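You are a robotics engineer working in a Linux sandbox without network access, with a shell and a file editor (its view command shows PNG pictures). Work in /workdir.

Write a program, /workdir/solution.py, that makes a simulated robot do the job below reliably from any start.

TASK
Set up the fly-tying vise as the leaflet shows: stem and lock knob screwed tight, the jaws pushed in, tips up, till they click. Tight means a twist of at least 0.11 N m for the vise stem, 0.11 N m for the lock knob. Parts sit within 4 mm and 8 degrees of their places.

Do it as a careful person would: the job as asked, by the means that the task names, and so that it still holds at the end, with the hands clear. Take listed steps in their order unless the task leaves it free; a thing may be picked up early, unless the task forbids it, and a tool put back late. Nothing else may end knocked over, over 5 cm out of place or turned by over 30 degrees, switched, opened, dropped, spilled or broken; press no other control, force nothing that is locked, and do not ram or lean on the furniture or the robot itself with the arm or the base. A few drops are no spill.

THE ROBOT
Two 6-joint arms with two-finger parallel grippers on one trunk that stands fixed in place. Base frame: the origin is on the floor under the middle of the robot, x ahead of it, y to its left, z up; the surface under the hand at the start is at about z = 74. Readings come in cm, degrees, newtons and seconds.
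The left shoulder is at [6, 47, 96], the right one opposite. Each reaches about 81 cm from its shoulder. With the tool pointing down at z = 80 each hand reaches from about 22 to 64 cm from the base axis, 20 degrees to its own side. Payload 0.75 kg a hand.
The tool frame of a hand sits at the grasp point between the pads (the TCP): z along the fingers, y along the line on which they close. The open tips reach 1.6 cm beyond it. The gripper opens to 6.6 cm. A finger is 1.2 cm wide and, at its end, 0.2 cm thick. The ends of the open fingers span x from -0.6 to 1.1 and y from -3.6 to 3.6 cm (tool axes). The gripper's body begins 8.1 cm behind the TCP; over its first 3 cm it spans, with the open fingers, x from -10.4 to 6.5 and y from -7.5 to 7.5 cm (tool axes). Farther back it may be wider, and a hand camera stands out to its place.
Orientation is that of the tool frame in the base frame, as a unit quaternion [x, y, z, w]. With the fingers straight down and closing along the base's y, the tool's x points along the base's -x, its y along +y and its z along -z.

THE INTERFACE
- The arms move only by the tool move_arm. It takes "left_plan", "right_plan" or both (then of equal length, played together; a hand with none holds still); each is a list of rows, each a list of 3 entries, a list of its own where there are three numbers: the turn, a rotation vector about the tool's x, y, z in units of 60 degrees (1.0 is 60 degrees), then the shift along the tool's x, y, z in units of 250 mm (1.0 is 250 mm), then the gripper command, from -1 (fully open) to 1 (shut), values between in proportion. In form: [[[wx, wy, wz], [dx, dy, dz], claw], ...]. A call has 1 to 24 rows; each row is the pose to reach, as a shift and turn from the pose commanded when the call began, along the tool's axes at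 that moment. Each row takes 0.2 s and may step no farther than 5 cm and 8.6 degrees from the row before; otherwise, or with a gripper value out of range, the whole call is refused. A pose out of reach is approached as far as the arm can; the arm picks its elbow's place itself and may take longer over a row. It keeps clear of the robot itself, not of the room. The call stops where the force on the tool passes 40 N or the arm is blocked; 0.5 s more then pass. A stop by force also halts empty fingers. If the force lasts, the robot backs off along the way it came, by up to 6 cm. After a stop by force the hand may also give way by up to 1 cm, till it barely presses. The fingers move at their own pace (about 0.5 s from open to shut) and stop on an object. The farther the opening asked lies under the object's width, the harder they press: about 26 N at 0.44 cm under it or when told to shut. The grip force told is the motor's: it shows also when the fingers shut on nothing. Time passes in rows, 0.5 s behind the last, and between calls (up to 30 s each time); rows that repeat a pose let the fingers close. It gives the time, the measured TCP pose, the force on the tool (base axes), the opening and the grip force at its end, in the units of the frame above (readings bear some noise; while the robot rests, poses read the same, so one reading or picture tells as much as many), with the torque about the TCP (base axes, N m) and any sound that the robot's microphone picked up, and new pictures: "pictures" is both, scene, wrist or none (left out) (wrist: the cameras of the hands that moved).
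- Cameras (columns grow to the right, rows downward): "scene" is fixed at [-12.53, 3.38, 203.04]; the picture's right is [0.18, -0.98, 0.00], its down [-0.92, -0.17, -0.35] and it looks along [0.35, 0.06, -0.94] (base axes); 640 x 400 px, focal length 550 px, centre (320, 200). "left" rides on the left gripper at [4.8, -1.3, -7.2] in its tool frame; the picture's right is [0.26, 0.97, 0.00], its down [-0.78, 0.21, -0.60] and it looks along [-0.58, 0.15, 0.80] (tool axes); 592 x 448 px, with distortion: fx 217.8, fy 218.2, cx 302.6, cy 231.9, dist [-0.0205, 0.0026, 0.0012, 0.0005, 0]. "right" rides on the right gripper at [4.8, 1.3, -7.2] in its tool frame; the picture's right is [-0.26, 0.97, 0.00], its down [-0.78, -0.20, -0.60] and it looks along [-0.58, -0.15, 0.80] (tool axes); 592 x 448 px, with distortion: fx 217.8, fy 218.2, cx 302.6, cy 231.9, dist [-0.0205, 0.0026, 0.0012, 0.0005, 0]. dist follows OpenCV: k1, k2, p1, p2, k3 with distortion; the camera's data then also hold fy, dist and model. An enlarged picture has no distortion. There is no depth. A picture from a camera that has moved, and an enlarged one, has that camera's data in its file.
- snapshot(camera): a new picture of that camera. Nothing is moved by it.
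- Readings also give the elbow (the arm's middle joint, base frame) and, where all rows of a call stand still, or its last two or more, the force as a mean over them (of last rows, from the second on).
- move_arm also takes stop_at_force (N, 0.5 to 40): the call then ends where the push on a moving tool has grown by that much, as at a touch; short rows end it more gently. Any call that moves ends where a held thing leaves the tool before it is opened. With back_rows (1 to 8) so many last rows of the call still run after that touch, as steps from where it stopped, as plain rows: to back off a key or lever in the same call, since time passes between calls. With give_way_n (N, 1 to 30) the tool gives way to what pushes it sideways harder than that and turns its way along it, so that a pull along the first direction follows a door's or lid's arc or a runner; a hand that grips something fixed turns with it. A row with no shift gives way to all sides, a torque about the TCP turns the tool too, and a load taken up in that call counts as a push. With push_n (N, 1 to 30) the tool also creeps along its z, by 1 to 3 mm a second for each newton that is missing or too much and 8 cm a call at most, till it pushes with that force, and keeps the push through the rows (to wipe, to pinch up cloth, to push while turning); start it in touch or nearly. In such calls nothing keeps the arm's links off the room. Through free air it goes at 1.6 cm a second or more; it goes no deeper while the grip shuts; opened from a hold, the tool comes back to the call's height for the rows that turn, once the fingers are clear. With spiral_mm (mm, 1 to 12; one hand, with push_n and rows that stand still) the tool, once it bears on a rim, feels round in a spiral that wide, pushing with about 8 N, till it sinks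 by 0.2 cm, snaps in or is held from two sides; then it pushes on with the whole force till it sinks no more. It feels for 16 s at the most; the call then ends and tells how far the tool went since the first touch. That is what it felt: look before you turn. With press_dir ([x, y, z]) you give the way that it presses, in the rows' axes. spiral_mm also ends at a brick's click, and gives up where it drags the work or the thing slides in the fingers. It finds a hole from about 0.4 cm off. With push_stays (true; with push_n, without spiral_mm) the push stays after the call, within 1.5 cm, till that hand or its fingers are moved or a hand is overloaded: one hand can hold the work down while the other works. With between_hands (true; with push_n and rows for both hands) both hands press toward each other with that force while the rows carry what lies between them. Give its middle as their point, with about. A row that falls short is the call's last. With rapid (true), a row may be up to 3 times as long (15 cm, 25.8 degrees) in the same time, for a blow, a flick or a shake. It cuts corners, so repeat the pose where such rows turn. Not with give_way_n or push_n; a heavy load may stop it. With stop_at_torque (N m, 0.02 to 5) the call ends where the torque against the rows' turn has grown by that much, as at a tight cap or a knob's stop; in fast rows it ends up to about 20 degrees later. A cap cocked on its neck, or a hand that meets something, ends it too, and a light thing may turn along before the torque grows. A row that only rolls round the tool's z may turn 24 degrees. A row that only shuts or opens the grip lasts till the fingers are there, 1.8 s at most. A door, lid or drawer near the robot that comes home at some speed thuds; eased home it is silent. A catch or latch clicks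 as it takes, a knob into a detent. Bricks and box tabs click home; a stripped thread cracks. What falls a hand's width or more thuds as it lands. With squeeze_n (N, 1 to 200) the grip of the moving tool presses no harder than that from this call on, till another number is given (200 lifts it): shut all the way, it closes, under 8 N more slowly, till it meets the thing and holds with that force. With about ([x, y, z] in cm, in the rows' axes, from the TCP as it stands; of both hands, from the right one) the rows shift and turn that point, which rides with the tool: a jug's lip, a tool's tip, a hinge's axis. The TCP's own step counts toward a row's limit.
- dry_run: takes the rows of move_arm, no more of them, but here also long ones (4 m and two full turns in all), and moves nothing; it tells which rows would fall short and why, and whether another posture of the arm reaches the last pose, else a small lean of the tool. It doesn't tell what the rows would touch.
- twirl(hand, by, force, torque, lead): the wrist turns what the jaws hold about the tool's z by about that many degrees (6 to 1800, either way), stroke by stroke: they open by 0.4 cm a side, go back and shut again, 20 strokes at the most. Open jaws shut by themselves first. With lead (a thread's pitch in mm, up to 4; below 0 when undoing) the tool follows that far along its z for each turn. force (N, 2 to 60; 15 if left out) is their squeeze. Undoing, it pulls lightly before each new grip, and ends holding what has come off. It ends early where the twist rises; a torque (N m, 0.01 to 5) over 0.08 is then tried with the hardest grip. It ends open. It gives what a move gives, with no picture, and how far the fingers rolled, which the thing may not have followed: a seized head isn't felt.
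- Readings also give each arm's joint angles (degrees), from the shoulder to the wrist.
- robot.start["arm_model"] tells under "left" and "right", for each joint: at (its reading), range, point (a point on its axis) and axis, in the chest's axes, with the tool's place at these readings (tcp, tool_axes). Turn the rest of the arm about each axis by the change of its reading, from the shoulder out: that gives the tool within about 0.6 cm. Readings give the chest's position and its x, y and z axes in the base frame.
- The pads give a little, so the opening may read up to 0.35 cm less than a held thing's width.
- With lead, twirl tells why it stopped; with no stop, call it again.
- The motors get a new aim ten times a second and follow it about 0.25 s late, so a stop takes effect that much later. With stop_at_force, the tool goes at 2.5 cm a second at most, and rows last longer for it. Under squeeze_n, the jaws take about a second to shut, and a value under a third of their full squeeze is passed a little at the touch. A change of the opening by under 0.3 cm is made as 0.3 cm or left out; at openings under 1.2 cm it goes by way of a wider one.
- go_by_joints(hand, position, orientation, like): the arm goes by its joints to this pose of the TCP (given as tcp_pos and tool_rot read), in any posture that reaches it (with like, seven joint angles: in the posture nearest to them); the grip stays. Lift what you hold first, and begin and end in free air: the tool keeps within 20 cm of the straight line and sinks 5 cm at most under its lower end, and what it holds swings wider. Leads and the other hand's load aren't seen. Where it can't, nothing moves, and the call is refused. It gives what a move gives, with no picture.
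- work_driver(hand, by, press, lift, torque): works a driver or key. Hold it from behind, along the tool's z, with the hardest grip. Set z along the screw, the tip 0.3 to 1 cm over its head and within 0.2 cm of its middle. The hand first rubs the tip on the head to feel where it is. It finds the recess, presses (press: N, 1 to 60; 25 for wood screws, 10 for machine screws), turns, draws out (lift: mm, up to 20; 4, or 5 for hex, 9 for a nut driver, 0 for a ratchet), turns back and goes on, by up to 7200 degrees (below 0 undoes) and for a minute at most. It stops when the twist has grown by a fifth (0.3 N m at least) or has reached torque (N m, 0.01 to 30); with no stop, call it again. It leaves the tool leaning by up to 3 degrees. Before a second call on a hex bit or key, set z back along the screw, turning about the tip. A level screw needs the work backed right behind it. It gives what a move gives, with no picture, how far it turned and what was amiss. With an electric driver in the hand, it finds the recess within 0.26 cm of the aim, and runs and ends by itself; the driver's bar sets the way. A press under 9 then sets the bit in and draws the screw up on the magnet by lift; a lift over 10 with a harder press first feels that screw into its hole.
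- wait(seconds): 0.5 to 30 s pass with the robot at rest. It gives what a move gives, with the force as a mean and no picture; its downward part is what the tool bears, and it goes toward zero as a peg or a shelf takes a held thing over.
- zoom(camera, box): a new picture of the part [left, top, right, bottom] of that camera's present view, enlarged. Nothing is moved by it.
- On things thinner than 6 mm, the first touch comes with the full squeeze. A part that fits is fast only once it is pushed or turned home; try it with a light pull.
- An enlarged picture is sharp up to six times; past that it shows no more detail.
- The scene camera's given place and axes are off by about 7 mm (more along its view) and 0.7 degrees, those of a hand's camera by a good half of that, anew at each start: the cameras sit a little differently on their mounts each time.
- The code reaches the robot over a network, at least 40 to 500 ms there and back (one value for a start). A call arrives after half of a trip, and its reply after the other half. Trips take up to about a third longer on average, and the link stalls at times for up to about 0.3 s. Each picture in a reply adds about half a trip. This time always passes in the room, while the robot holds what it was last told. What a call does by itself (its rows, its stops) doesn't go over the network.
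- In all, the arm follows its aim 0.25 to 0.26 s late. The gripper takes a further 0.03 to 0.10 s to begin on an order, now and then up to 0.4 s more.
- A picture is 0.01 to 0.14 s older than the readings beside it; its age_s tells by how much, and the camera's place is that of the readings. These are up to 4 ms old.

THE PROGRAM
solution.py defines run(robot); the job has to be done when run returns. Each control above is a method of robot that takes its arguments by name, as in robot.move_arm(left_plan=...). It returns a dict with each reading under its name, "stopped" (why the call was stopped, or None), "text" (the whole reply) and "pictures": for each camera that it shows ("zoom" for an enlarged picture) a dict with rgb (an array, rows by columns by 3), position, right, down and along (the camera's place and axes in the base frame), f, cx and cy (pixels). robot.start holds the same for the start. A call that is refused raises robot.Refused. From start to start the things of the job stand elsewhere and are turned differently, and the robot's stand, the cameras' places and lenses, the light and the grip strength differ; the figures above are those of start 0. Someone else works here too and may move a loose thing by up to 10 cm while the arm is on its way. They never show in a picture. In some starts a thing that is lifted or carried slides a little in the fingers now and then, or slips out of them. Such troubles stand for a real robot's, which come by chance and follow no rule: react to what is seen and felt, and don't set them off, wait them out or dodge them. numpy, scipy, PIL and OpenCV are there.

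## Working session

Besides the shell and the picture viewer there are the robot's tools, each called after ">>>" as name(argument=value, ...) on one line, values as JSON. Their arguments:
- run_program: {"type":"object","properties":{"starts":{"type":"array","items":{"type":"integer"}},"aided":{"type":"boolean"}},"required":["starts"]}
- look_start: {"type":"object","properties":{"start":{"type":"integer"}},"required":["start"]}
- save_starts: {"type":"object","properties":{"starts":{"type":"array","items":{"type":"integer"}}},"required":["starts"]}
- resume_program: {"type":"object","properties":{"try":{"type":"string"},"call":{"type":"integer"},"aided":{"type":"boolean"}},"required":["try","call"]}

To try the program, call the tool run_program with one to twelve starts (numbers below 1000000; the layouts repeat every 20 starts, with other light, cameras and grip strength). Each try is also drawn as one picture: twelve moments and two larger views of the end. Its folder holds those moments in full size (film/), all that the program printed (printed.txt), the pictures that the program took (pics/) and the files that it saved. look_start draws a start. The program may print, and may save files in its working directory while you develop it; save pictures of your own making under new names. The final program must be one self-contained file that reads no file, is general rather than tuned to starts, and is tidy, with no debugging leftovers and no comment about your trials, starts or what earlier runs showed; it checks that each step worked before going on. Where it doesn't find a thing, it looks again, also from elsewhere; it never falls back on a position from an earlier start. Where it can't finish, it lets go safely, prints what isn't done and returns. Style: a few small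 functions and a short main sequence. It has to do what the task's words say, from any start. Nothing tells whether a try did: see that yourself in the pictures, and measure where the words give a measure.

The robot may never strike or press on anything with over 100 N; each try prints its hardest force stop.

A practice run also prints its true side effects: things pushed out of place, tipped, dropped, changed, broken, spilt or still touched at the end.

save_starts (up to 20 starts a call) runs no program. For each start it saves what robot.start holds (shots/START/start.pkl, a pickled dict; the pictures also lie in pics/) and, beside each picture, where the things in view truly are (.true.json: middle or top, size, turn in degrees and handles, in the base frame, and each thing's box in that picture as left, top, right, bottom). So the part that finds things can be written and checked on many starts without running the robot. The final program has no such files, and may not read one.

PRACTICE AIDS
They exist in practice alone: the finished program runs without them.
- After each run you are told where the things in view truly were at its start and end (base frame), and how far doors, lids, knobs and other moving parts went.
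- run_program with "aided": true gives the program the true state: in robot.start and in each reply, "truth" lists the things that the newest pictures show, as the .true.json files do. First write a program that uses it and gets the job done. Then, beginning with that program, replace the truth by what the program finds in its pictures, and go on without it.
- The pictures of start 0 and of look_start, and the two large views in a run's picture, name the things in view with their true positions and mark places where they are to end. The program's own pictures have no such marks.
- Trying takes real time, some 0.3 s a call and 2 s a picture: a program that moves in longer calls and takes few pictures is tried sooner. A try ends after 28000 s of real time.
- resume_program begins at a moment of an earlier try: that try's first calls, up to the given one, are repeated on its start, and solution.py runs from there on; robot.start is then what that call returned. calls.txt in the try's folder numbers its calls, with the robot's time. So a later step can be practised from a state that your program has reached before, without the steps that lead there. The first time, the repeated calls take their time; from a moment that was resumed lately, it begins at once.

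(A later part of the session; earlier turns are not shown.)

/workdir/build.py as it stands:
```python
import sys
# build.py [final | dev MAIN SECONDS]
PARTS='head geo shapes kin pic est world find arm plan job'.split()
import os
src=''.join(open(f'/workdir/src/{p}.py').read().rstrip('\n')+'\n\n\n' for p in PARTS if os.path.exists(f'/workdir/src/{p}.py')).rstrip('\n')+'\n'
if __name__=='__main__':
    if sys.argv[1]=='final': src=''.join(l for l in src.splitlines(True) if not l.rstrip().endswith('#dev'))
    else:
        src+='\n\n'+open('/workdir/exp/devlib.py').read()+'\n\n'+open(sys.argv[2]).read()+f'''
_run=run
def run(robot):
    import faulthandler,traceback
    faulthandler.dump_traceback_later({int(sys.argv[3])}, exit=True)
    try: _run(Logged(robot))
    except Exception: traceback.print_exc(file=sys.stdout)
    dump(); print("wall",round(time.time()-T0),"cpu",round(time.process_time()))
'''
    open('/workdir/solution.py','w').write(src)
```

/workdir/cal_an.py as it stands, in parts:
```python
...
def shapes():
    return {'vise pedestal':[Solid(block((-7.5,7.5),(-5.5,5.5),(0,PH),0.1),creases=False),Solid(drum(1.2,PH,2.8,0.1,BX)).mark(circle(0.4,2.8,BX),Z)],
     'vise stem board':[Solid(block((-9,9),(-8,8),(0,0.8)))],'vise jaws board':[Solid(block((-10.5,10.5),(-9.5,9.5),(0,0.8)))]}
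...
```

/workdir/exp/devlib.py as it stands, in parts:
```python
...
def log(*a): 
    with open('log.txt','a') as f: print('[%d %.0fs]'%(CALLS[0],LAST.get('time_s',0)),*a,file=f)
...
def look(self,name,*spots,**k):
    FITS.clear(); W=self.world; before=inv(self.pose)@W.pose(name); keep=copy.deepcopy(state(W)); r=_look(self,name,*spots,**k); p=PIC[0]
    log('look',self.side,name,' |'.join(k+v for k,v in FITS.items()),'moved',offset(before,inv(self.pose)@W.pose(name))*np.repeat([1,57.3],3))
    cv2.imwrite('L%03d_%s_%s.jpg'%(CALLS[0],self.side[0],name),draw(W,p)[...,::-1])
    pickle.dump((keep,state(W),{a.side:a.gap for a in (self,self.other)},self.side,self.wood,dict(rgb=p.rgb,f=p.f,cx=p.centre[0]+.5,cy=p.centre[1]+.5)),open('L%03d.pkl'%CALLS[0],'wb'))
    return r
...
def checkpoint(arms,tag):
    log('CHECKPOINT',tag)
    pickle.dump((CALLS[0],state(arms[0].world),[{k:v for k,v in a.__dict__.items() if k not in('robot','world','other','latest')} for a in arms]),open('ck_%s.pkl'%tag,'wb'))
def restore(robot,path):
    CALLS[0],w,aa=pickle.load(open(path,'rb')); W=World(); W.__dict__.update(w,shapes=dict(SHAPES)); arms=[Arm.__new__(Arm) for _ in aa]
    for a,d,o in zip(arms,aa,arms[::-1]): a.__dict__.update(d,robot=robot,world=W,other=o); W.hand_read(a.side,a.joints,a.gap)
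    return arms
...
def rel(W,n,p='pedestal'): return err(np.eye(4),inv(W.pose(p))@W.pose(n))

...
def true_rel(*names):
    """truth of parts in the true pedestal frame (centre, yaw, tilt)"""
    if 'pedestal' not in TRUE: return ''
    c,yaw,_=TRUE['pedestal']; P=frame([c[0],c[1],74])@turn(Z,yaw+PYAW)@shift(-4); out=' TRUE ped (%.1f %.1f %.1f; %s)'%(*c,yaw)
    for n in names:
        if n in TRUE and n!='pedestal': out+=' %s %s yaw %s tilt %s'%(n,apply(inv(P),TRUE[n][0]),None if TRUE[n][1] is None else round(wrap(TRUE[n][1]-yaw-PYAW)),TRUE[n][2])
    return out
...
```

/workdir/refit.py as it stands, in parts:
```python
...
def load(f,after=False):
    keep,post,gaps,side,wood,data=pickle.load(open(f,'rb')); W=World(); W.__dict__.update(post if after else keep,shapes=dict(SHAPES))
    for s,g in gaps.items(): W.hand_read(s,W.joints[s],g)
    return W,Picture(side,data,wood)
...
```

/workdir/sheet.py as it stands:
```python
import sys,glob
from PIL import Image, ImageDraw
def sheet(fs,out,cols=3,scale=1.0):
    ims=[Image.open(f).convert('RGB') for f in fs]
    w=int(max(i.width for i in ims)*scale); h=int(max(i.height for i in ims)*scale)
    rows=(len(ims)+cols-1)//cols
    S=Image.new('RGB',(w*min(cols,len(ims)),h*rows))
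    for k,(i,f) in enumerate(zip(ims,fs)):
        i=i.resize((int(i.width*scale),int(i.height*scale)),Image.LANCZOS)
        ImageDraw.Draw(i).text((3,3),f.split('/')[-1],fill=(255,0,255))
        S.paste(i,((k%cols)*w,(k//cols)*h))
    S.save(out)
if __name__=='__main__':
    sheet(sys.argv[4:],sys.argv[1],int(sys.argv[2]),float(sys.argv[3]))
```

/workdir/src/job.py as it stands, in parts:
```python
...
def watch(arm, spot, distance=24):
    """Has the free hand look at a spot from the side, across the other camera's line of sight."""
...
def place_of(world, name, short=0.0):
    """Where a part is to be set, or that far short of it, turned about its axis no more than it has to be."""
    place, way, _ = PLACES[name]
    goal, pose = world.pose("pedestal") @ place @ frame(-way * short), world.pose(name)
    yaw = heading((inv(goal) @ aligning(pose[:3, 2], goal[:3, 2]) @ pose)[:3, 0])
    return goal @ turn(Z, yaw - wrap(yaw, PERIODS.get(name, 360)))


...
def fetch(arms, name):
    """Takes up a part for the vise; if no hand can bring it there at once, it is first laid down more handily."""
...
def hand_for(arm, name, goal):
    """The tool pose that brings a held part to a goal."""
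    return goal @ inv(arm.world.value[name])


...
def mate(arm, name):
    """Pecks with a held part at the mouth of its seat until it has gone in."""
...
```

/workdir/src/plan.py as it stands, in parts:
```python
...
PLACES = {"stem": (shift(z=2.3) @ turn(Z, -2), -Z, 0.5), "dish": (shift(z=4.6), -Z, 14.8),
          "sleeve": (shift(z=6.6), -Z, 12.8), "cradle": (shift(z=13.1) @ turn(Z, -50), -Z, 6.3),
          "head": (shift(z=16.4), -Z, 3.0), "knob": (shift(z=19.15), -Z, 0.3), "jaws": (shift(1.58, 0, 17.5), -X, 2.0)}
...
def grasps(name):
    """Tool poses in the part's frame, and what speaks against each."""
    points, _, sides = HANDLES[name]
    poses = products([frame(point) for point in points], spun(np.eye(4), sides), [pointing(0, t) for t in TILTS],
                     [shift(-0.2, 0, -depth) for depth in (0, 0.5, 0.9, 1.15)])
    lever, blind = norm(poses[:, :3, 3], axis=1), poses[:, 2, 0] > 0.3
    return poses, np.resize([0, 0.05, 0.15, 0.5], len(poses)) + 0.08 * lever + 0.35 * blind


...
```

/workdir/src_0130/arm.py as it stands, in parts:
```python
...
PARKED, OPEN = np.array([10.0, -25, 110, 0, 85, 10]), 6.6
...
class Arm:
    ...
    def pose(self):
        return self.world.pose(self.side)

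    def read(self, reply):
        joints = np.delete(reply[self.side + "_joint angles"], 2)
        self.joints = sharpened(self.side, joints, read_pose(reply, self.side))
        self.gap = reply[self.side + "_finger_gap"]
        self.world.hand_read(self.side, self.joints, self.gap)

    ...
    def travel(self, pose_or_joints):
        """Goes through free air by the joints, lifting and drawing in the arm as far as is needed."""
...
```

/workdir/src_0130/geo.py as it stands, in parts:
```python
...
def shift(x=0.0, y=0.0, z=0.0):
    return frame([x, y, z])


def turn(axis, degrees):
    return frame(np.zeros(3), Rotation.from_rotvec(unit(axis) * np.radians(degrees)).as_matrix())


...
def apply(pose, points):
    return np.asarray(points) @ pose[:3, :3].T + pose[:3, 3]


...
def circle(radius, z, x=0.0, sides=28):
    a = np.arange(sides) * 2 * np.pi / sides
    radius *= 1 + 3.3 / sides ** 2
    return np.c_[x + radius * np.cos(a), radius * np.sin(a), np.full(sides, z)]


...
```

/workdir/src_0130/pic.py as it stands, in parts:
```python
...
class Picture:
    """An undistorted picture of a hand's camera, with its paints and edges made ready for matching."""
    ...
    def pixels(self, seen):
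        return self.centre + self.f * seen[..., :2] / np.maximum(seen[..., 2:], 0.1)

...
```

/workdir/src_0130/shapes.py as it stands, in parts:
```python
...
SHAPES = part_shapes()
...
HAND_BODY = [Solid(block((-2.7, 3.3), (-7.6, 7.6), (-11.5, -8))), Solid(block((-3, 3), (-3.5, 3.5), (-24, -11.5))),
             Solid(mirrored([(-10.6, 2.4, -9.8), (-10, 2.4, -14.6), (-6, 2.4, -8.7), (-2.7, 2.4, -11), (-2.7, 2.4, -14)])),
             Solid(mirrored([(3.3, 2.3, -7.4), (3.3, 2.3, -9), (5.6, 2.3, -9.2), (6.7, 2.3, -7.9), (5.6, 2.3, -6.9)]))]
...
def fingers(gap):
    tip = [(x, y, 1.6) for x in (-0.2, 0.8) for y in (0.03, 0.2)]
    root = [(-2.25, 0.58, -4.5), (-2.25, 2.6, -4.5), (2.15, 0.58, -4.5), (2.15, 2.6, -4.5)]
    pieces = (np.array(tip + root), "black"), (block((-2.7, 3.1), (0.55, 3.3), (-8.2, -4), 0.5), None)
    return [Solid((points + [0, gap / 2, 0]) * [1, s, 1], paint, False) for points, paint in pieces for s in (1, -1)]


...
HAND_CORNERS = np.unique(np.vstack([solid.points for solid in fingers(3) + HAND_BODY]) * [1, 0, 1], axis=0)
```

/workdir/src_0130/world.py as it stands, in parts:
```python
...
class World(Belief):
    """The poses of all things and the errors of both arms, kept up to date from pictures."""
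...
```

>>> resume_program(try="runs/023_start1", call=523, aided=true)

```text
start 1: the program ran to its end; ended at 784 s after 51 calls; force stops 0; side effects: vise left is still touched; picture: runs/024_start1/film.png
truly, at the start (base frame, cm): vise pedestal middle [40.5, 14.0, 75.4], turned -98.0 degrees; clippings dish middle [37.4, 36.7, 75.8], turned 117.0 degrees; spacer sleeve middle [34.5, 0.9, 77.2], turned -72.0 degrees; bobbin cradle middle [52.6, 26.3, 76.1], turned 100.0 degrees; rotary head middle [37.0, -6.9, 75.9], turned 77.0 degrees; vise stem middle [44.5, -14.8, 83.8], turned -88.0 degrees; lock knob middle [45.1, -1.4, 75.5], turned -99.0 degrees; vise jaws middle [44.2, 41.6, 77.2], turned 77.0 degrees; vise stem board middle [40.3, -9.9, 75.0], turned -88.0 degrees; vise jaws board middle [38.1, 41.6, 74.9], turned -84.0 degrees; leaflet middle [66.6, 13.6, 87.3], turned -90.0 degrees
truly, at the end (base frame, cm): vise pedestal middle [37.8, 9.5, 75.4], turned -95.0 degrees; clippings dish middle [36.4, 9.1, 79.6], turned -75.0 degrees; spacer sleeve middle [37.4, 5.5, 83.9], turned -168.0 degrees; bobbin cradle middle [39.6, 11.3, 89.3], turned -111.0 degrees; rotary head middle [38.8, 5.3, 91.4], turned 111.0 degrees; vise stem middle [37.4, 5.6, 84.6], turned 4.0 degrees; lock knob middle [37.4, 5.6, 93.3], turned -98.0 degrees; vise jaws middle [44.3, 41.6, 77.2], turned 27.0 degrees; vise jaws board middle [38.3, 41.6, 74.9], turned -84.0 degrees; leaflet middle [66.6, 13.6, 87.3], turned -90.0 degrees
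Traceback (most recent call last):
  File "solution.py", line 1693, in run
    try: _run(Logged(robot))
         ~~~~^^^^^^^^^^^^^^^
  File "solution.py", line 1681, in run
    fetch(arms,'jaws'); checkpoint(arms,'held')
    ~~~~~^^^^^^^^^^^^^
  File "solution.py", line 1291, in fetch
    arm = direct = take(arms, name, goals_for(world, name))
                   ~~~~^^^^^^^^^^^^^^^^^^^^^^^^^^^^^^^^^^^^
  File "solution.py", line 1282, in take
    grip(arm, name)
    ~~~~^^^^^^^^^^^
  File "solution.py", line 1261, in grip
    raise Trouble("the grip on the " + name + " missed")
<run_path>.Trouble: the grip on the jaws missed
wall 541 cpu 18
```

```bash
cd /workdir; cut -c1-260 runs/024_start1/log.txt; ls runs/024_start1 | tr '\n' ' '; cd runs/024_start1; python3 ../../sheet.py /workdir/v/a.png 2 0.9 L*jaws.jpg film/11*
```

```text
[545 740s] discover jaws [0.02, 0.12, 0.69, 0.13, 0.0, 0.13] ('table', array([44.82, 37.17, 76.7 , -1.  , -1.69, 96.23])) {'jaws': ([44.2, 41.6, 77.2], 76.0, 90)}
[545 740s] discover cradle [-0.07, 0.0, -0.26, -0.19, -0.06, -0.07] ('table', array([ 19.57,  -9.2 ,  75.16, -61.53, -80.19,  80.19])) {'cradle': ([39.6, 11.3, 89.3], -111.0, 2)}
[545 740s] discover dish [1.22, -0.26, -0.45, -0.66, 0.17, -0.48, -0.05, -0.2] ('pedestal', array([ 37.8 ,   5.7 ,  78.62,   0.17,   0.5 , 105.84])) {'dish': ([36.4, 9.1, 79.6], -75.0, 0)}
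[545 740s] dish [-0.    0.01  4.63  0.41  0.22 20.32]  TRUE ped (37.8 9.5 75.4; -95.0) dish [3.48 1.36 5.6 ] yaw -160 tilt 0
[566 770s] discover cradle [0.59, -0.16, -0.05, -0.28, -0.68, 0.0, 0.0, -0.04] ('pedestal', array([37.85,  5.7 , 87.  , -1.16,  1.49, 69.34])) {'cradle': ([39.6, 11.3, 89.3], -111.0, 2)}
[566 770s] cradle [ -0.    -0.01  12.99   0.15   1.77 -16.17]  TRUE ped (37.8 9.5 75.4; -95.0) cradle [ 5.95 -1.64 15.3 ] yaw 164 tilt 2
[566 770s]  TRUE ped (37.8 9.5 75.4; -95.0) dish [3.48 1.36 5.6 ] yaw -160 tilt 0 cradle [ 5.95 -1.64 15.3 ] yaw 164 tilt 2 head [-0.1  -1.36 17.4 ] yaw 26 tilt 90 knob [ 0.08  0.06 19.3 ] yaw 177 tilt 0 stem [ 0.08  0.06 10.6 ] yaw -81 tilt 0 [ 0.    0.02 16.
[566 770s] CHECKPOINT found
[566 770s] plan jaws left 0.60 [3.7 0.  0.5] tilt 0
[570 780s] look left jaws jaws 0.13 0.12 |jaws board -0.22 moved [ 0.01 -0.01  0.29 -0.37 -0.59  0.74]
[572 782s] look left jaws jaws 0.18 0.19 |jaws board -0.10 moved [ 0.02 -0.06 -0.04 -0.21 -0.35  0.12]
[574 784s] grip jaws 1.95 [-3.67  0.04  0.36]
L570.pkl L570_l_jaws.jpg L572.pkl L572_l_jaws.jpg calls.txt ck_found.pkl film film.png log.txt pics printed.txt rec.pkl solution.py 
```

View /workdir/runs/024_start1/film.png

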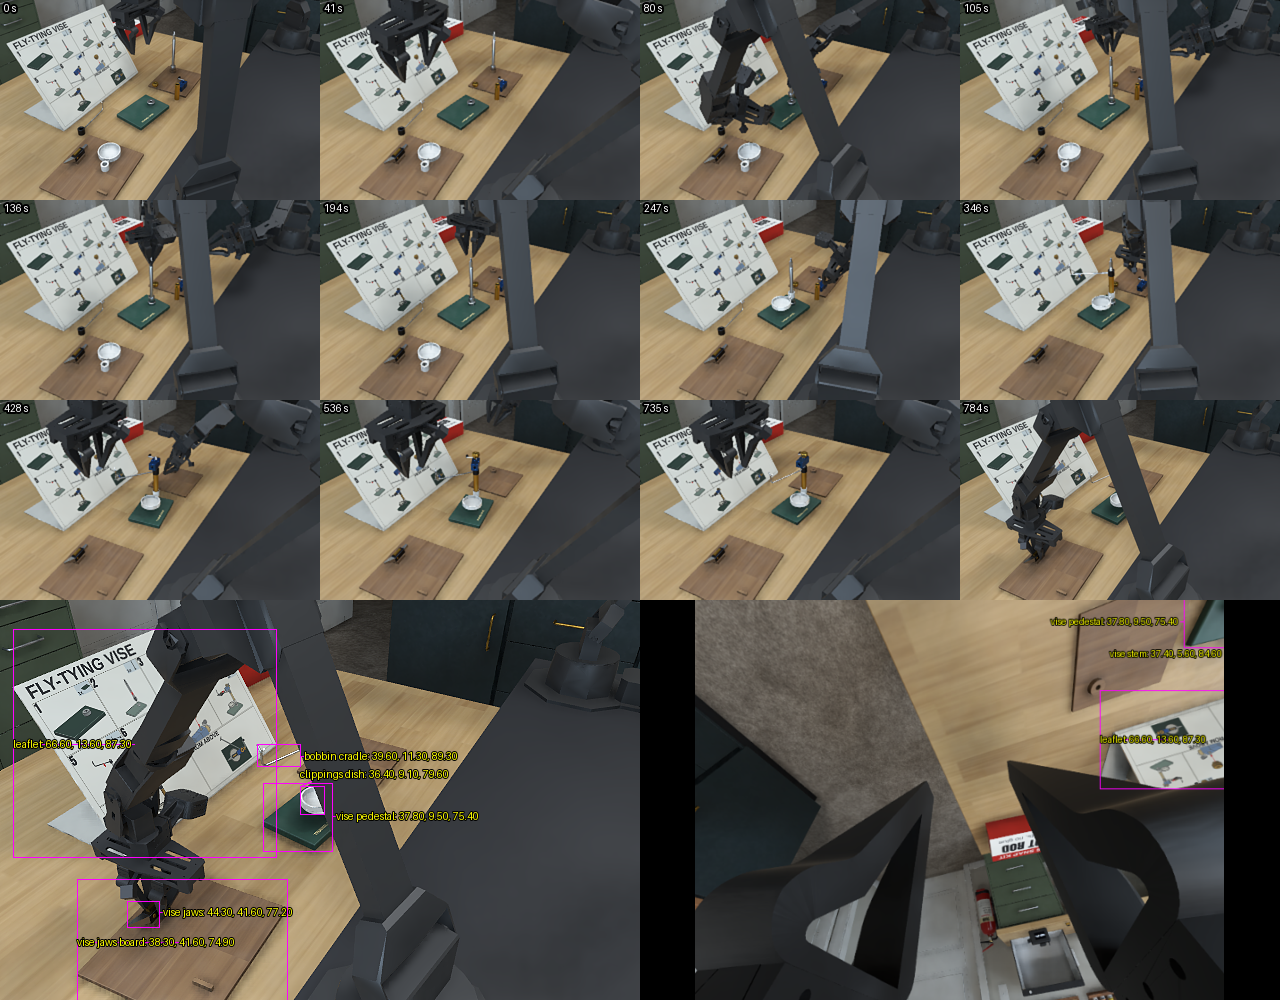

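View /workdir/v/a.png

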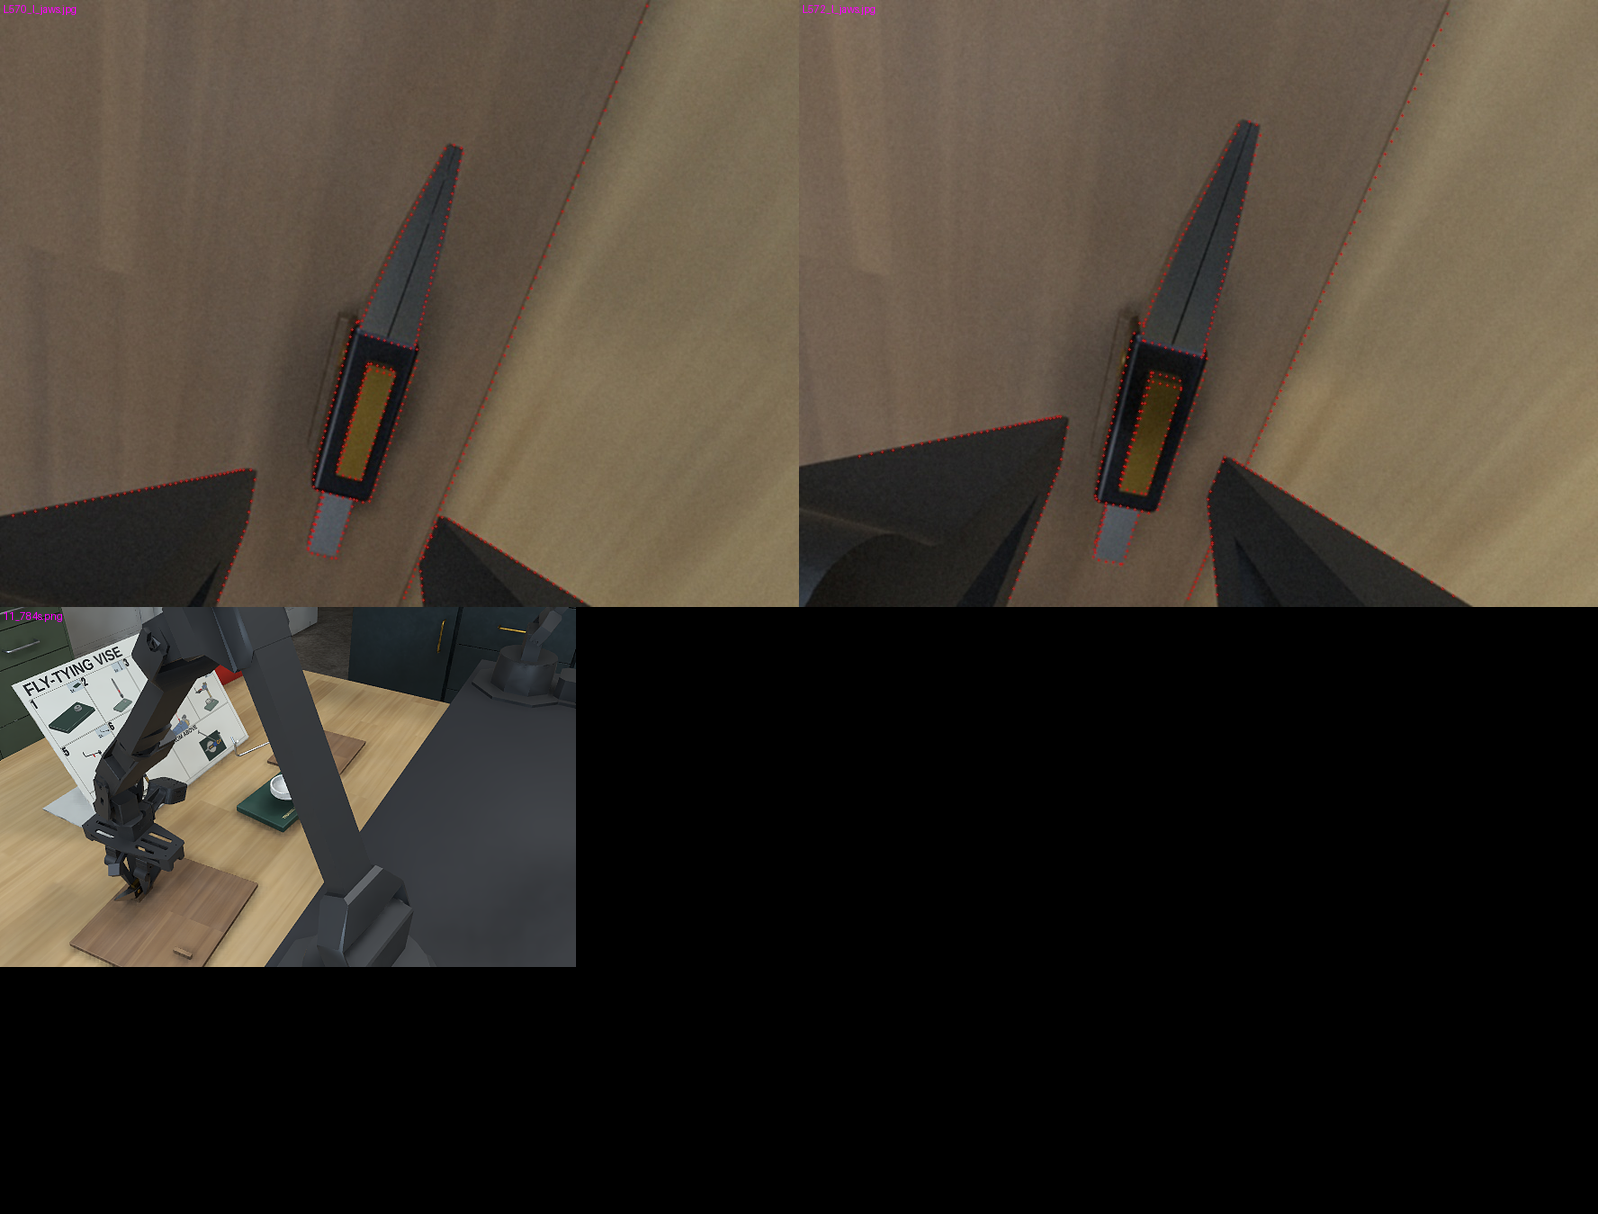

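```bash
cd /workdir; cat refit.py; cat > t_sad.py <<'E'
exec(open('/workdir/dev1.py').read())
ims=[]
for f in sys.argv[1:]:
    keep,after,gaps,side,wood,data=pickle.load(open(f,'rb'))
    W=World(); W.__dict__.update(after,shapes=dict(SHAPES))
    for s in gaps: W.shapes[s]=fingers(gaps[s])+HAND_BODY[:3]
    p=Picture(side,data,wood); T=inv(W.pose(side+' camera'))@W.pose('jaws'); print(inv(T)[:3,3], W.pose('jaws')[2,3]-W.pose('table')[2,3], (inv(W.pose('jaws board'))@W.pose('jaws'))[:3,3])
    k=4; im=cv2.resize(np.clip(p.rgb*1.8,0,255).astype(np.uint8),None,fx=k,fy=k,interpolation=cv2.INTER_CUBIC)
    for y in(-1.05,1.05):
      for z,c in((-0.77,(0,255,0)),(-0.3,(255,0,0)),(-2.1,(0,0,255))):
        for x in np.arange(2,6.1,.5):
            u=p.pixels(apply(T,[x,y,z])); cv2.circle(im,tuple(int(v) for v in (u+.5)*k),2,c,-1)
    u=((p.pixels(apply(T,[4,0,-.5]))+.5)*k).astype(int); ims.append(im[u[1]-400:u[1]+400,u[0]-350:u[0]+350])
Image.fromarray(np.hstack(ims)).save('v/a.png')
E
timeout 60 python3 t_sad.py runs/024_start1/L570.pkl runs/024_start1/L572.pkl; ls runs/003_start6/pics | head -50; ls runs/005_start11/pics | wc -l
```

```text
# python3 refit.py OUT name[,name] L.pkl...   : refits with the present model, loose prior, and draws overlays
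exec(open('/workdir/dev1.py').read())
def load(f,after=False):
    keep,post,gaps,side,wood,data=pickle.load(open(f,'rb')); W=World(); W.__dict__.update(post if after else keep,shapes=dict(SHAPES))
    for s,g in gaps.items(): W.hand_read(s,W.joints[s],g)
    return W,Picture(side,data,wood)
def drawk(W,pic,k,names=None):
    im=cv2.resize(pic.rgb,None,fx=k,fy=k,interpolation=cv2.INTER_CUBIC)
    for n in names or W.things():
        if any(s.paint for s in W.shapes[n]):
            for u in W.outline(pic,n).pixels: cv2.circle(im,tuple(int(x) for x in np.round((u+0.5)*k-0.5)),1,(255,0,0),-1)
    return im
if __name__=='__main__':
    ims=[]
    for f in sys.argv[3:]:
        W,p=load(f,True)
        for n in sys.argv[2].split(','):
            W.loosen(n,doubt(0.15,0.7)); print(f,n,W.fit(p,n,9),W.fit(p,n,9),'px/cm',p.f/W.relative(n,p.eye)[0][2,3])
        ims.append(drawk(W,p,1.6))
    ims+=[ims[0]*0]*(len(ims)%2)
    Image.fromarray(np.vstack([np.hstack(ims[i:i+2]) for i in range(0,len(ims),2)])).save(sys.argv[1])
[ 7.97  1.48 14.29] 2.528745107414352 [-5.12 -6.04  2.53]
[ 8.24  1.19 10.46] 2.580687796334118 [-5.14 -6.06  2.58]
000_left.json
000_left.png
000_right.json
000_right.png
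000_scene.json
000_scene.png
003_zoom.json
003_zoom.png
006_zoom.json
006_zoom.png
008_zoom.json
008_zoom.png
011_zoom.json
011_zoom.png
012_zoom.json
012_zoom.png
016_zoom.json
016_zoom.png
018_zoom.json
018_zoom.png
022_zoom.json
022_zoom.png
024_zoom.json
024_zoom.png
028_zoom.json
028_zoom.png
030_zoom.json
030_zoom.png
034_zoom.json
034_zoom.png
036_zoom.json
036_zoom.png
041_zoom.json
041_zoom.png
043_zoom.json
043_zoom.png
046_zoom.json
046_zoom.png
048_zoom.json
048_zoom.png
052_zoom.json
052_zoom.png
053_zoom.json
053_zoom.png
054_zoom.json
054_zoom.png
055_zoom.json
055_zoom.png
056_zoom.json
056_zoom.png
76
```

View /workdir/v/a.png

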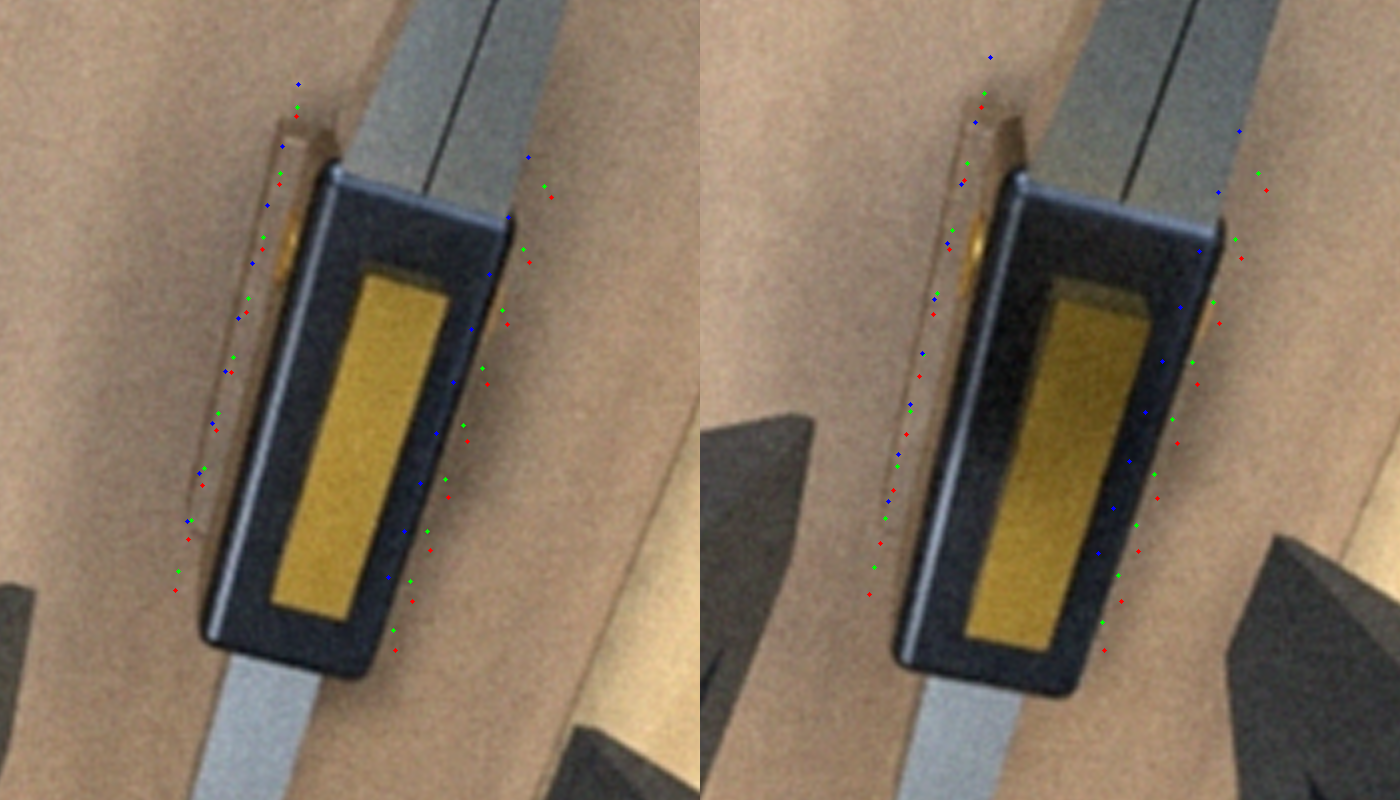

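```bash
cd /workdir
python3 - <<'E'
p='src/plan.py'; s=open(p).read()
s=s.replace('''    return poses, np.resize([0, 0.05, 0.15, 0.5], len(poses)) + 0.08 * lever + 0.35 * blind''','''    costs = np.resize([0, 0.05, 0.15, 0.5], len(poses)) + 0.08 * lever + 0.35 * blind
    on_rest = (poses[:, 2, 3] + (poses[:, 2, :3] @ HAND_CORNERS.T).min(1) < -0.58) & (name == "jaws")
    return poses, np.where(on_rest, np.inf, costs)''')
open(p,'w').write(s)
E
cat > exp/jaws1.py <<'E'
def run(robot):
    arms=restore(robot,'/workdir/runs/023_start1/ck_jaws.pkl'); W=arms[0].world; L,R=arms
    for a in arms: a.travel(PARKED)
    W.value['dish']=shift(z=4.6)@turn(Z,20); W.value['cradle']=shift(z=13.1)@turn(Z,-16); W.value['knob']=shift(z=18.55)
    fetch(arms,'jaws'); checkpoint(arms,'held')
    arm=L; name='jaws'; place,way,run=PLACES[name]
    arm.travel(hand_for(arm,name,place_of(W,name,run+2.5)))
    watch(arm.other,place_of(W,name,run+.4)[:3,3])
    for looker in R,L: looker.look('jaws','head','pedestal')
    log(rel(W,'head'),true_rel('head'))
    checkpoint(arms,'near')
    mate(arm,name); checkpoint(arms,'in')
E
python3 build.py dev exp/jaws1.py 900
```

```text
(no output)
```

>>> resume_program(try="runs/023_start1", call=523, aided=true)

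```text
start 1: the program ran to its end; ended at 822 s after 82 calls; force stops 0; side effects: vise jaws is still touched; picture: runs/025_start1/film.png
truly, at the start (base frame, cm): vise pedestal middle [40.5, 14.0, 75.4], turned -98.0 degrees; clippings dish middle [37.4, 36.7, 75.8], turned 117.0 degrees; spacer sleeve middle [34.5, 0.9, 77.2], turned -72.0 degrees; bobbin cradle middle [52.6, 26.3, 76.1], turned 100.0 degrees; rotary head middle [37.0, -6.9, 75.9], turned 77.0 degrees; vise stem middle [44.5, -14.8, 83.8], turned -88.0 degrees; lock knob middle [45.1, -1.4, 75.5], turned -99.0 degrees; vise jaws middle [44.2, 41.6, 77.2], turned 77.0 degrees; vise stem board middle [40.3, -9.9, 75.0], turned -88.0 degrees; vise jaws board middle [38.1, 41.6, 74.9], turned -84.0 degrees; leaflet middle [66.6, 13.6, 87.3], turned -90.0 degrees
truly, at the end (base frame, cm): vise pedestal middle [37.8, 9.5, 75.4], turned -95.0 degrees; clippings dish middle [36.9, 9.2, 79.6], turned -82.0 degrees; spacer sleeve middle [37.4, 5.4, 83.9], turned -175.0 degrees; bobbin cradle middle [40.2, 10.9, 89.3], turned -117.0 degrees; rotary head middle [38.8, 5.0, 91.4], turned -83.0 degrees; vise stem middle [37.4, 5.5, 84.6], turned -3.0 degrees; lock knob middle [37.4, 5.4, 93.3], turned -105.0 degrees; vise jaws middle [38.4, 13.5, 92.1], turned -56.0 degrees; vise stem board middle [40.3, -10.0, 75.0], turned -88.0 degrees; leaflet middle [66.6, 13.6, 87.3], turned -90.0 degrees; vise jaws board middle [38.1, 41.6, 74.9], turned -84.0 degrees
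Traceback (most recent call last):
  File "solution.py", line 1690, in run
    try: _run(Logged(robot))
         ~~~~^^^^^^^^^^^^^^^
  File "solution.py", line 1684, in run
    mate(arm,name); checkpoint(arms,'in')
    ~~~~^^^^^^^^^^
  File "solution.py", line 1400, in mate
    raise Trouble("the " + name + " does not go in")
<run_path>.Trouble: the jaws does not go in
wall 132 cpu 30
```

```bash
cd /workdir; cut -c1-260 runs/025_start1/log.txt; cd runs/025_start1; python3 ../../sheet.py /workdir/v/a.png 3 0.7 $(ls L*jaws.jpg | tail -n +3 | head -12)
```

```text
[525 723s] plan jaws left 1.19 [3.7  0.   1.15] tilt 0
[528 728s] look left jaws jaws 0.22 0.20 |jaws board -0.08 moved [-0.63 -0.62 -0.61  0.07 -0.12  0.81]
[530 729s] look left jaws jaws 0.16 0.15 |jaws board -0.09 moved [ 0.03 -0.15 -0.1  -0.16 -0.37  0.07]
[533 734s] grip jaws 1.52 [-3.62  0.14  1.22]
[535 735s] look left jaws jaws 0.22 0.26 |jaws board -0.21 moved [ 0.01  0.01 -0.17  0.42 -0.06  0.02]
[535 735s] CHECKPOINT held
[538 743s] look right jaws jaws 0.25 0.25 |head 0.20 0.23 |pedestal -0.18 |stem board -0.06 |dish 0.00 |cradle 0.37 |sleeve -0.14 |knob 0.09 |stem 0.33 moved [ 0.03 -0.11 -0.1  -0.28  0.1   0.42]
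[539 743s] look left jaws jaws 0.25 0.24 |head 0.28 0.13 |pedestal -0.06 |stem board 0.43 |dish 0.06 |cradle 0.50 |knob 0.12 moved [-0.03  0.    0.03 -0.65 -0.12  0.21]
[539 743s] [ 0.01  0.01 16.33  0.9   0.27  8.62]  TRUE ped (37.8 9.5 75.4; -95.0) head [-0.1  -1.36 17.4 ] yaw 26 tilt 90
[539 743s] CHECKPOINT near
[541 746s] look right jaws jaws 0.28 0.25 |head 0.18 0.14 moved [ 0.02 -0.25 -0.02  0.37  0.2  -0.05]
[542 746s] look left jaws jaws 0.13 0.08 |head 0.22 0.17 moved [-0.   -0.01 -0.02 -0.01 -0.05 -0.19]
[544 751s] look right jaws jaws 0.24 0.23 |head 0.17 0.13 moved [ 0.   -0.07 -0.02  0.1   0.17  0.02]
[545 751s] look left jaws jaws 0.13 0.09 |head 0.32 0.27 moved [-0.01  0.01  0.01 -0.2   0.16 -0.17]
[545 751s] peck jaws [ 2.18 -0.88 -0.04  0.1  -0.75  1.17] sunk -1.00 trim [0. 0. 0.] [-3.2, 8.5, 0.0]  TRUE ped (37.8 9.5 75.4; -95.0) jaws [ 8.28 -0.73 18.1 ] yaw -132 tilt 89
[547 754s] look right jaws jaws 0.22 0.23 |head 0.16 0.12 moved [ 0.   -0.02 -0.08  0.21  0.25 -0.11]
[548 754s] look left jaws jaws 0.13 0.07 |head 0.19 0.20 moved [ 0.03 -0.02  0.05  1.2   1.48 -0.22]
[550 758s] look right jaws jaws 0.27 0.21 |head 0.15 0.10 moved [-0.02 -0.11 -0.23 -0.28  0.74 -1.27]
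[551 758s] look left jaws jaws 0.13 0.11 |head 0.21 0.19 moved [ 0.07  0.02  0.04 -0.8   0.1   0.45]
[551 758s] peck jaws [ 2.18 -0.53  0.09 -0.39  0.73  0.47] sunk -1.00 trim [0.   0.1  0.01] [-2.5, 6.8, -1.2]  TRUE ped (37.8 9.5 75.4; -95.0) jaws [ 8.35 -0.42 18.1 ] yaw 32 tilt 91
[553 761s] look right jaws jaws 0.27 0.24 |head 0.12 0.13 moved [ 0.03 -0.08 -0.23 -0.56 -0.07 -0.5 ]
[554 761s] look left jaws jaws 0.14 0.07 |head 0.20 0.19 moved [ 0.02  0.01  0.08 -0.16  1.45  0.31]
[556 766s] look right jaws jaws 0.24 0.24 |head 0.12 moved [-0.1  -0.06 -0.09  0.34  0.77 -1.16]
[557 766s] look left jaws jaws 0.13 0.09 |head 0.26 0.18 moved [ 0.01 -0.    0.01  0.23  0.11  0.09]
[557 766s] peck jaws [ 2.16 -0.27  0.13  1.09  0.52  0.17] sunk -0.16 trim [ 0.    0.2  -0.01] [-4.8, 7.8, -0.7]  TRUE ped (37.8 9.5 75.4; -95.0) jaws [ 8.34 -0.22 18.2 ] yaw -45 tilt 91
[559 769s] look right jaws jaws 0.23 0.22 |head 0.12 0.12 moved [-0.08 -0.09  0.11  0.49 -0.25 -0.48]
[560 769s] look left jaws jaws 0.09 |head 0.26 0.17 moved [-0.02  0.    0.02 -0.14  0.23 -0.08]
[560 769s] peck jaws [ 2.17 -0.67 -0.05 -0.41 -0.5   0.65] sunk -1.00 trim [ 0.    0.2  -0.01] [-4.1, 10.8, 0.9]  TRUE ped (37.8 9.5 75.4; -95.0) jaws [ 8.26 -0.53 18.1 ] yaw 152 tilt 89
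[562 772s] look right jaws jaws 0.24 0.23 |head 0.11 moved [-0.01 -0.08 -0.14 -0.56 -0.12 -0.15]
[563 772s] look left jaws jaws 0.08 |head 0.28 0.18 moved [ 0.01  0.    0.03 -0.    0.09  0.16]
[565 776s] look right jaws jaws 0.21 0.21 |head 0.12 moved [-0.01 -0.05 -0.14 -0.23  0.3  -0.26]
[566 776s] look left jaws jaws 0.09 |head 0.25 0.19 moved [-0.    0.01  0.01 -0.14  0.13  0.14]
[566 776s] peck jaws [ 2.14  0.03 -0.1   0.79 -0.44  0.71] sunk -0.14 trim [0.  0.3 0. ] [-2.8, 7.2, -0.2]  TRUE ped (37.8 9.5 75.4; -95.0) jaws [ 8.32 -0.02 18.  ] yaw -124 tilt 90
[568 779s] look right jaws jaws 0.27 0.26 |head 0.13 0.24 moved [-0.02 -0.09 -0.12  0.   -0.3  -0.2 ]
[569 779s] look left jaws jaws 0.09 |head 0.31 0.22 moved [ 0.02 -0.01 -0.01  0.26  0.08  0.21]
[569 779s] peck jaws [ 2.09 -0.28 -0.11 -0.03 -0.83  1.23] sunk -0.09 trim [0.  0.3 0. ] [-4.1, 9.2, -0.4]  TRUE ped (37.8 9.5 75.5; -95.0) jaws [ 8.15 -0.34 18.  ] yaw -174 tilt 89
[571 782s] look right jaws jaws 0.24 0.24 |head 0.15 0.13 moved [-0.01 -0.13 -0.05 -0.33 -0.12 -0.04]
[572 782s] look left jaws jaws 0.11 |head 0.28 0.19 moved [0.02 0.   0.03 0.15 0.13 0.06]
[574 786s] look right jaws jaws 0.20 0.23 |head 0.11 moved [-0.   -0.06 -0.14 -0.07  0.12 -0.32]
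[575 786s] look left jaws jaws 0.10 |head 0.22 0.17 moved [ 0.02  0.02 -0.06 -0.2  -0.1  -0.14]
[575 786s] peck jaws [ 2.02  0.01  0.11 -0.04 -0.29  0.24] sunk -0.02 trim [0.   0.37 0.03] [-2.8, 5.8, -2.6]  TRUE ped (37.8 9.5 75.4; -95.0) jaws [ 8.23 -0.13 18.2 ] yaw 159 tilt 90
[577 790s] look right jaws jaws 0.19 0.21 |head 0.12 moved [-0.02 -0.02 -0.14 -0.22  0.05 -0.11]
[578 790s] look left jaws jaws 0.14 0.12 |head 0.27 0.25 moved [ 0.02  0.01 -0.01 -0.22  0.01  0.13]
[578 790s] peck jaws [ 2.06 -0.17  0.07 -0.11 -0.93  1.07] sunk -0.06 trim [0.   0.37 0.03] [-3.5, 8.5, -1.0]  TRUE ped (37.8 9.5 75.4; -95.0) jaws [ 8.24 -0.23 18.2 ] yaw 178 tilt 89
[580 792s] look right jaws jaws 0.23 0.20 |head 0.13 0.16 moved [-0.01 -0.02 -0.02 -0.15 -0.21 -0.11]
[581 792s] look left jaws jaws 0.10 |head 0.20 0.14 moved [ 0.   -0.01  0.05  0.04  0.14  0.25]
[583 797s] look right jaws jaws 0.17 0.21 |head 0.09 moved [ 0.   -0.11 -0.15 -0.16  0.2  -0.3 ]
[584 797s] look left jaws jaws 0.11 |head 0.22 0.18 moved [-0.    0.02 -0.03 -0.15 -0.05 -0.04]
[584 797s] peck jaws [ 2.02  0.   -0.09  0.26 -0.63  0.75] sunk -0.02 trim [0.   0.41 0.01] [-3.4, 7.1, 0.5]  TRUE ped (37.8 9.5 75.4; -95.0) jaws [ 8.23 -0.13 18.  ] yaw -140 tilt 89
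[586 800s] look right jaws jaws 0.21 0.22 |head 0.13 0.16 moved [-0.02 -0.03 -0.09 -0.14  0.01  0.01]
[587 800s] look left jaws jaws 0.13 0.10 |head 0.23 0.18 moved [ 0.02  0.    0.   -0.07  0.04  0.06]
[587 800s] peck jaws [ 2.07 -0.14 -0.13  0.17 -1.26  0.76] sunk -0.07 trim [0.   0.41 0.01] [-4.9, 10.2, 0.4]  TRUE ped (37.8 9.5 75.4; -95.0) jaws [ 8.25 -0.33 18.  ] yaw -160 tilt 89
[589 803s] look right jaws jaws 0.24 0.23 |head 0.12 moved [ 0.03 -0.03 -0.1  -0.18 -0.   -0.08]
[590 803s] look left jaws jaws 0.12 0.10 |head 0.22 0.19 moved [ 0.02 -0.01  0.01  0.2  -0.    0.22]
[592 807s] look right jaws jaws 0.23 0.26 |head 0.13 0.12 moved [-0.02  0.   -0.18 -0.13  0.22 -0.29]
[593 807s] look left jaws jaws 0.13 0.10 |head 0.20 0.15 moved [-0.01  0.02  0.   -0.14  0.04  0.11]
[593 807s] peck jaws [ 2.07  0.07  0.09 -0.03 -0.33  0.48] sunk -0.07 trim [0.   0.45 0.04] [-3.5, 6.9, -0.1]  TRUE ped (37.8 9.5 75.4; -95.0) jaws [ 8.23 -0.13 18.1 ] yaw -142 tilt 90
[595 811s] look right jaws jaws 0.25 0.24 |head 0.11 moved [ 0.03 -0.07 -0.1  -0.09  0.01  0.05]
[596 811s] look left jaws jaws 0.11 |head 0.24 0.17 moved [-0.   -0.    0.    0.07  0.05  0.2 ]
[596 811s] peck jaws [ 2.14 -0.27 -0.11  0.09 -0.81  0.89] sunk -0.14 trim [0.   0.45 0.04] [-1.8, 8.5, 0.3]  TRUE ped (37.8 9.5 75.5; -95.0) jaws [ 8.06 -0.55 18.  ] yaw -161 tilt 89
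[598 813s] look right jaws jaws 0.27 0.25 |head 0.13 0.09 moved [ 0.01 -0.12 -0.07 -0.19 -0.2  -0.04]
[599 813s] look left jaws jaws 0.10 |head 0.20 0.17 moved [0.02 0.01 0.01 0.01 0.03 0.02]
[601 818s] look right jaws jaws 0.22 0.23 |head 0.13 0.15 moved [-0.01 -0.01 -0.1  -0.08  0.17 -0.22]
[602 818s] look left jaws jaws 0.13 0.12 |head 0.20 0.11 moved [-0.    0.02  0.01 -0.15  0.05 -0.09]
[602 818s] peck jaws [ 2.04  0.19  0.13  0.06 -0.39  0.24] sunk -0.04 trim [0.   0.52 0.07] [-5.3, 7.7, 1.1]  TRUE ped (37.8 9.5 75.4; -95.0) jaws [ 8.23 -0.13 18.2 ] yaw -126 tilt 90
[604 821s] look right jaws jaws 0.17 0.19 |head 0.18 0.23 moved [ 0.03 -0.08 -0.13 -0.18  0.05 -0.17]
[605 821s] look left jaws jaws 0.09 |head 0.48 0.15 moved [ 0.    0.01  0.01 -0.17  0.06  0.13]
[605 821s] peck jaws [ 1.92  0.06 -0.01  0.26 -0.87  1.11] sunk 0.08 trim [0.   0.52 0.07] [-5.0, 9.3, 1.4]  TRUE ped (37.8 9.5 75.4; -95.0) jaws [ 8.04 -0.25 18.1 ] yaw -141 tilt 89
```

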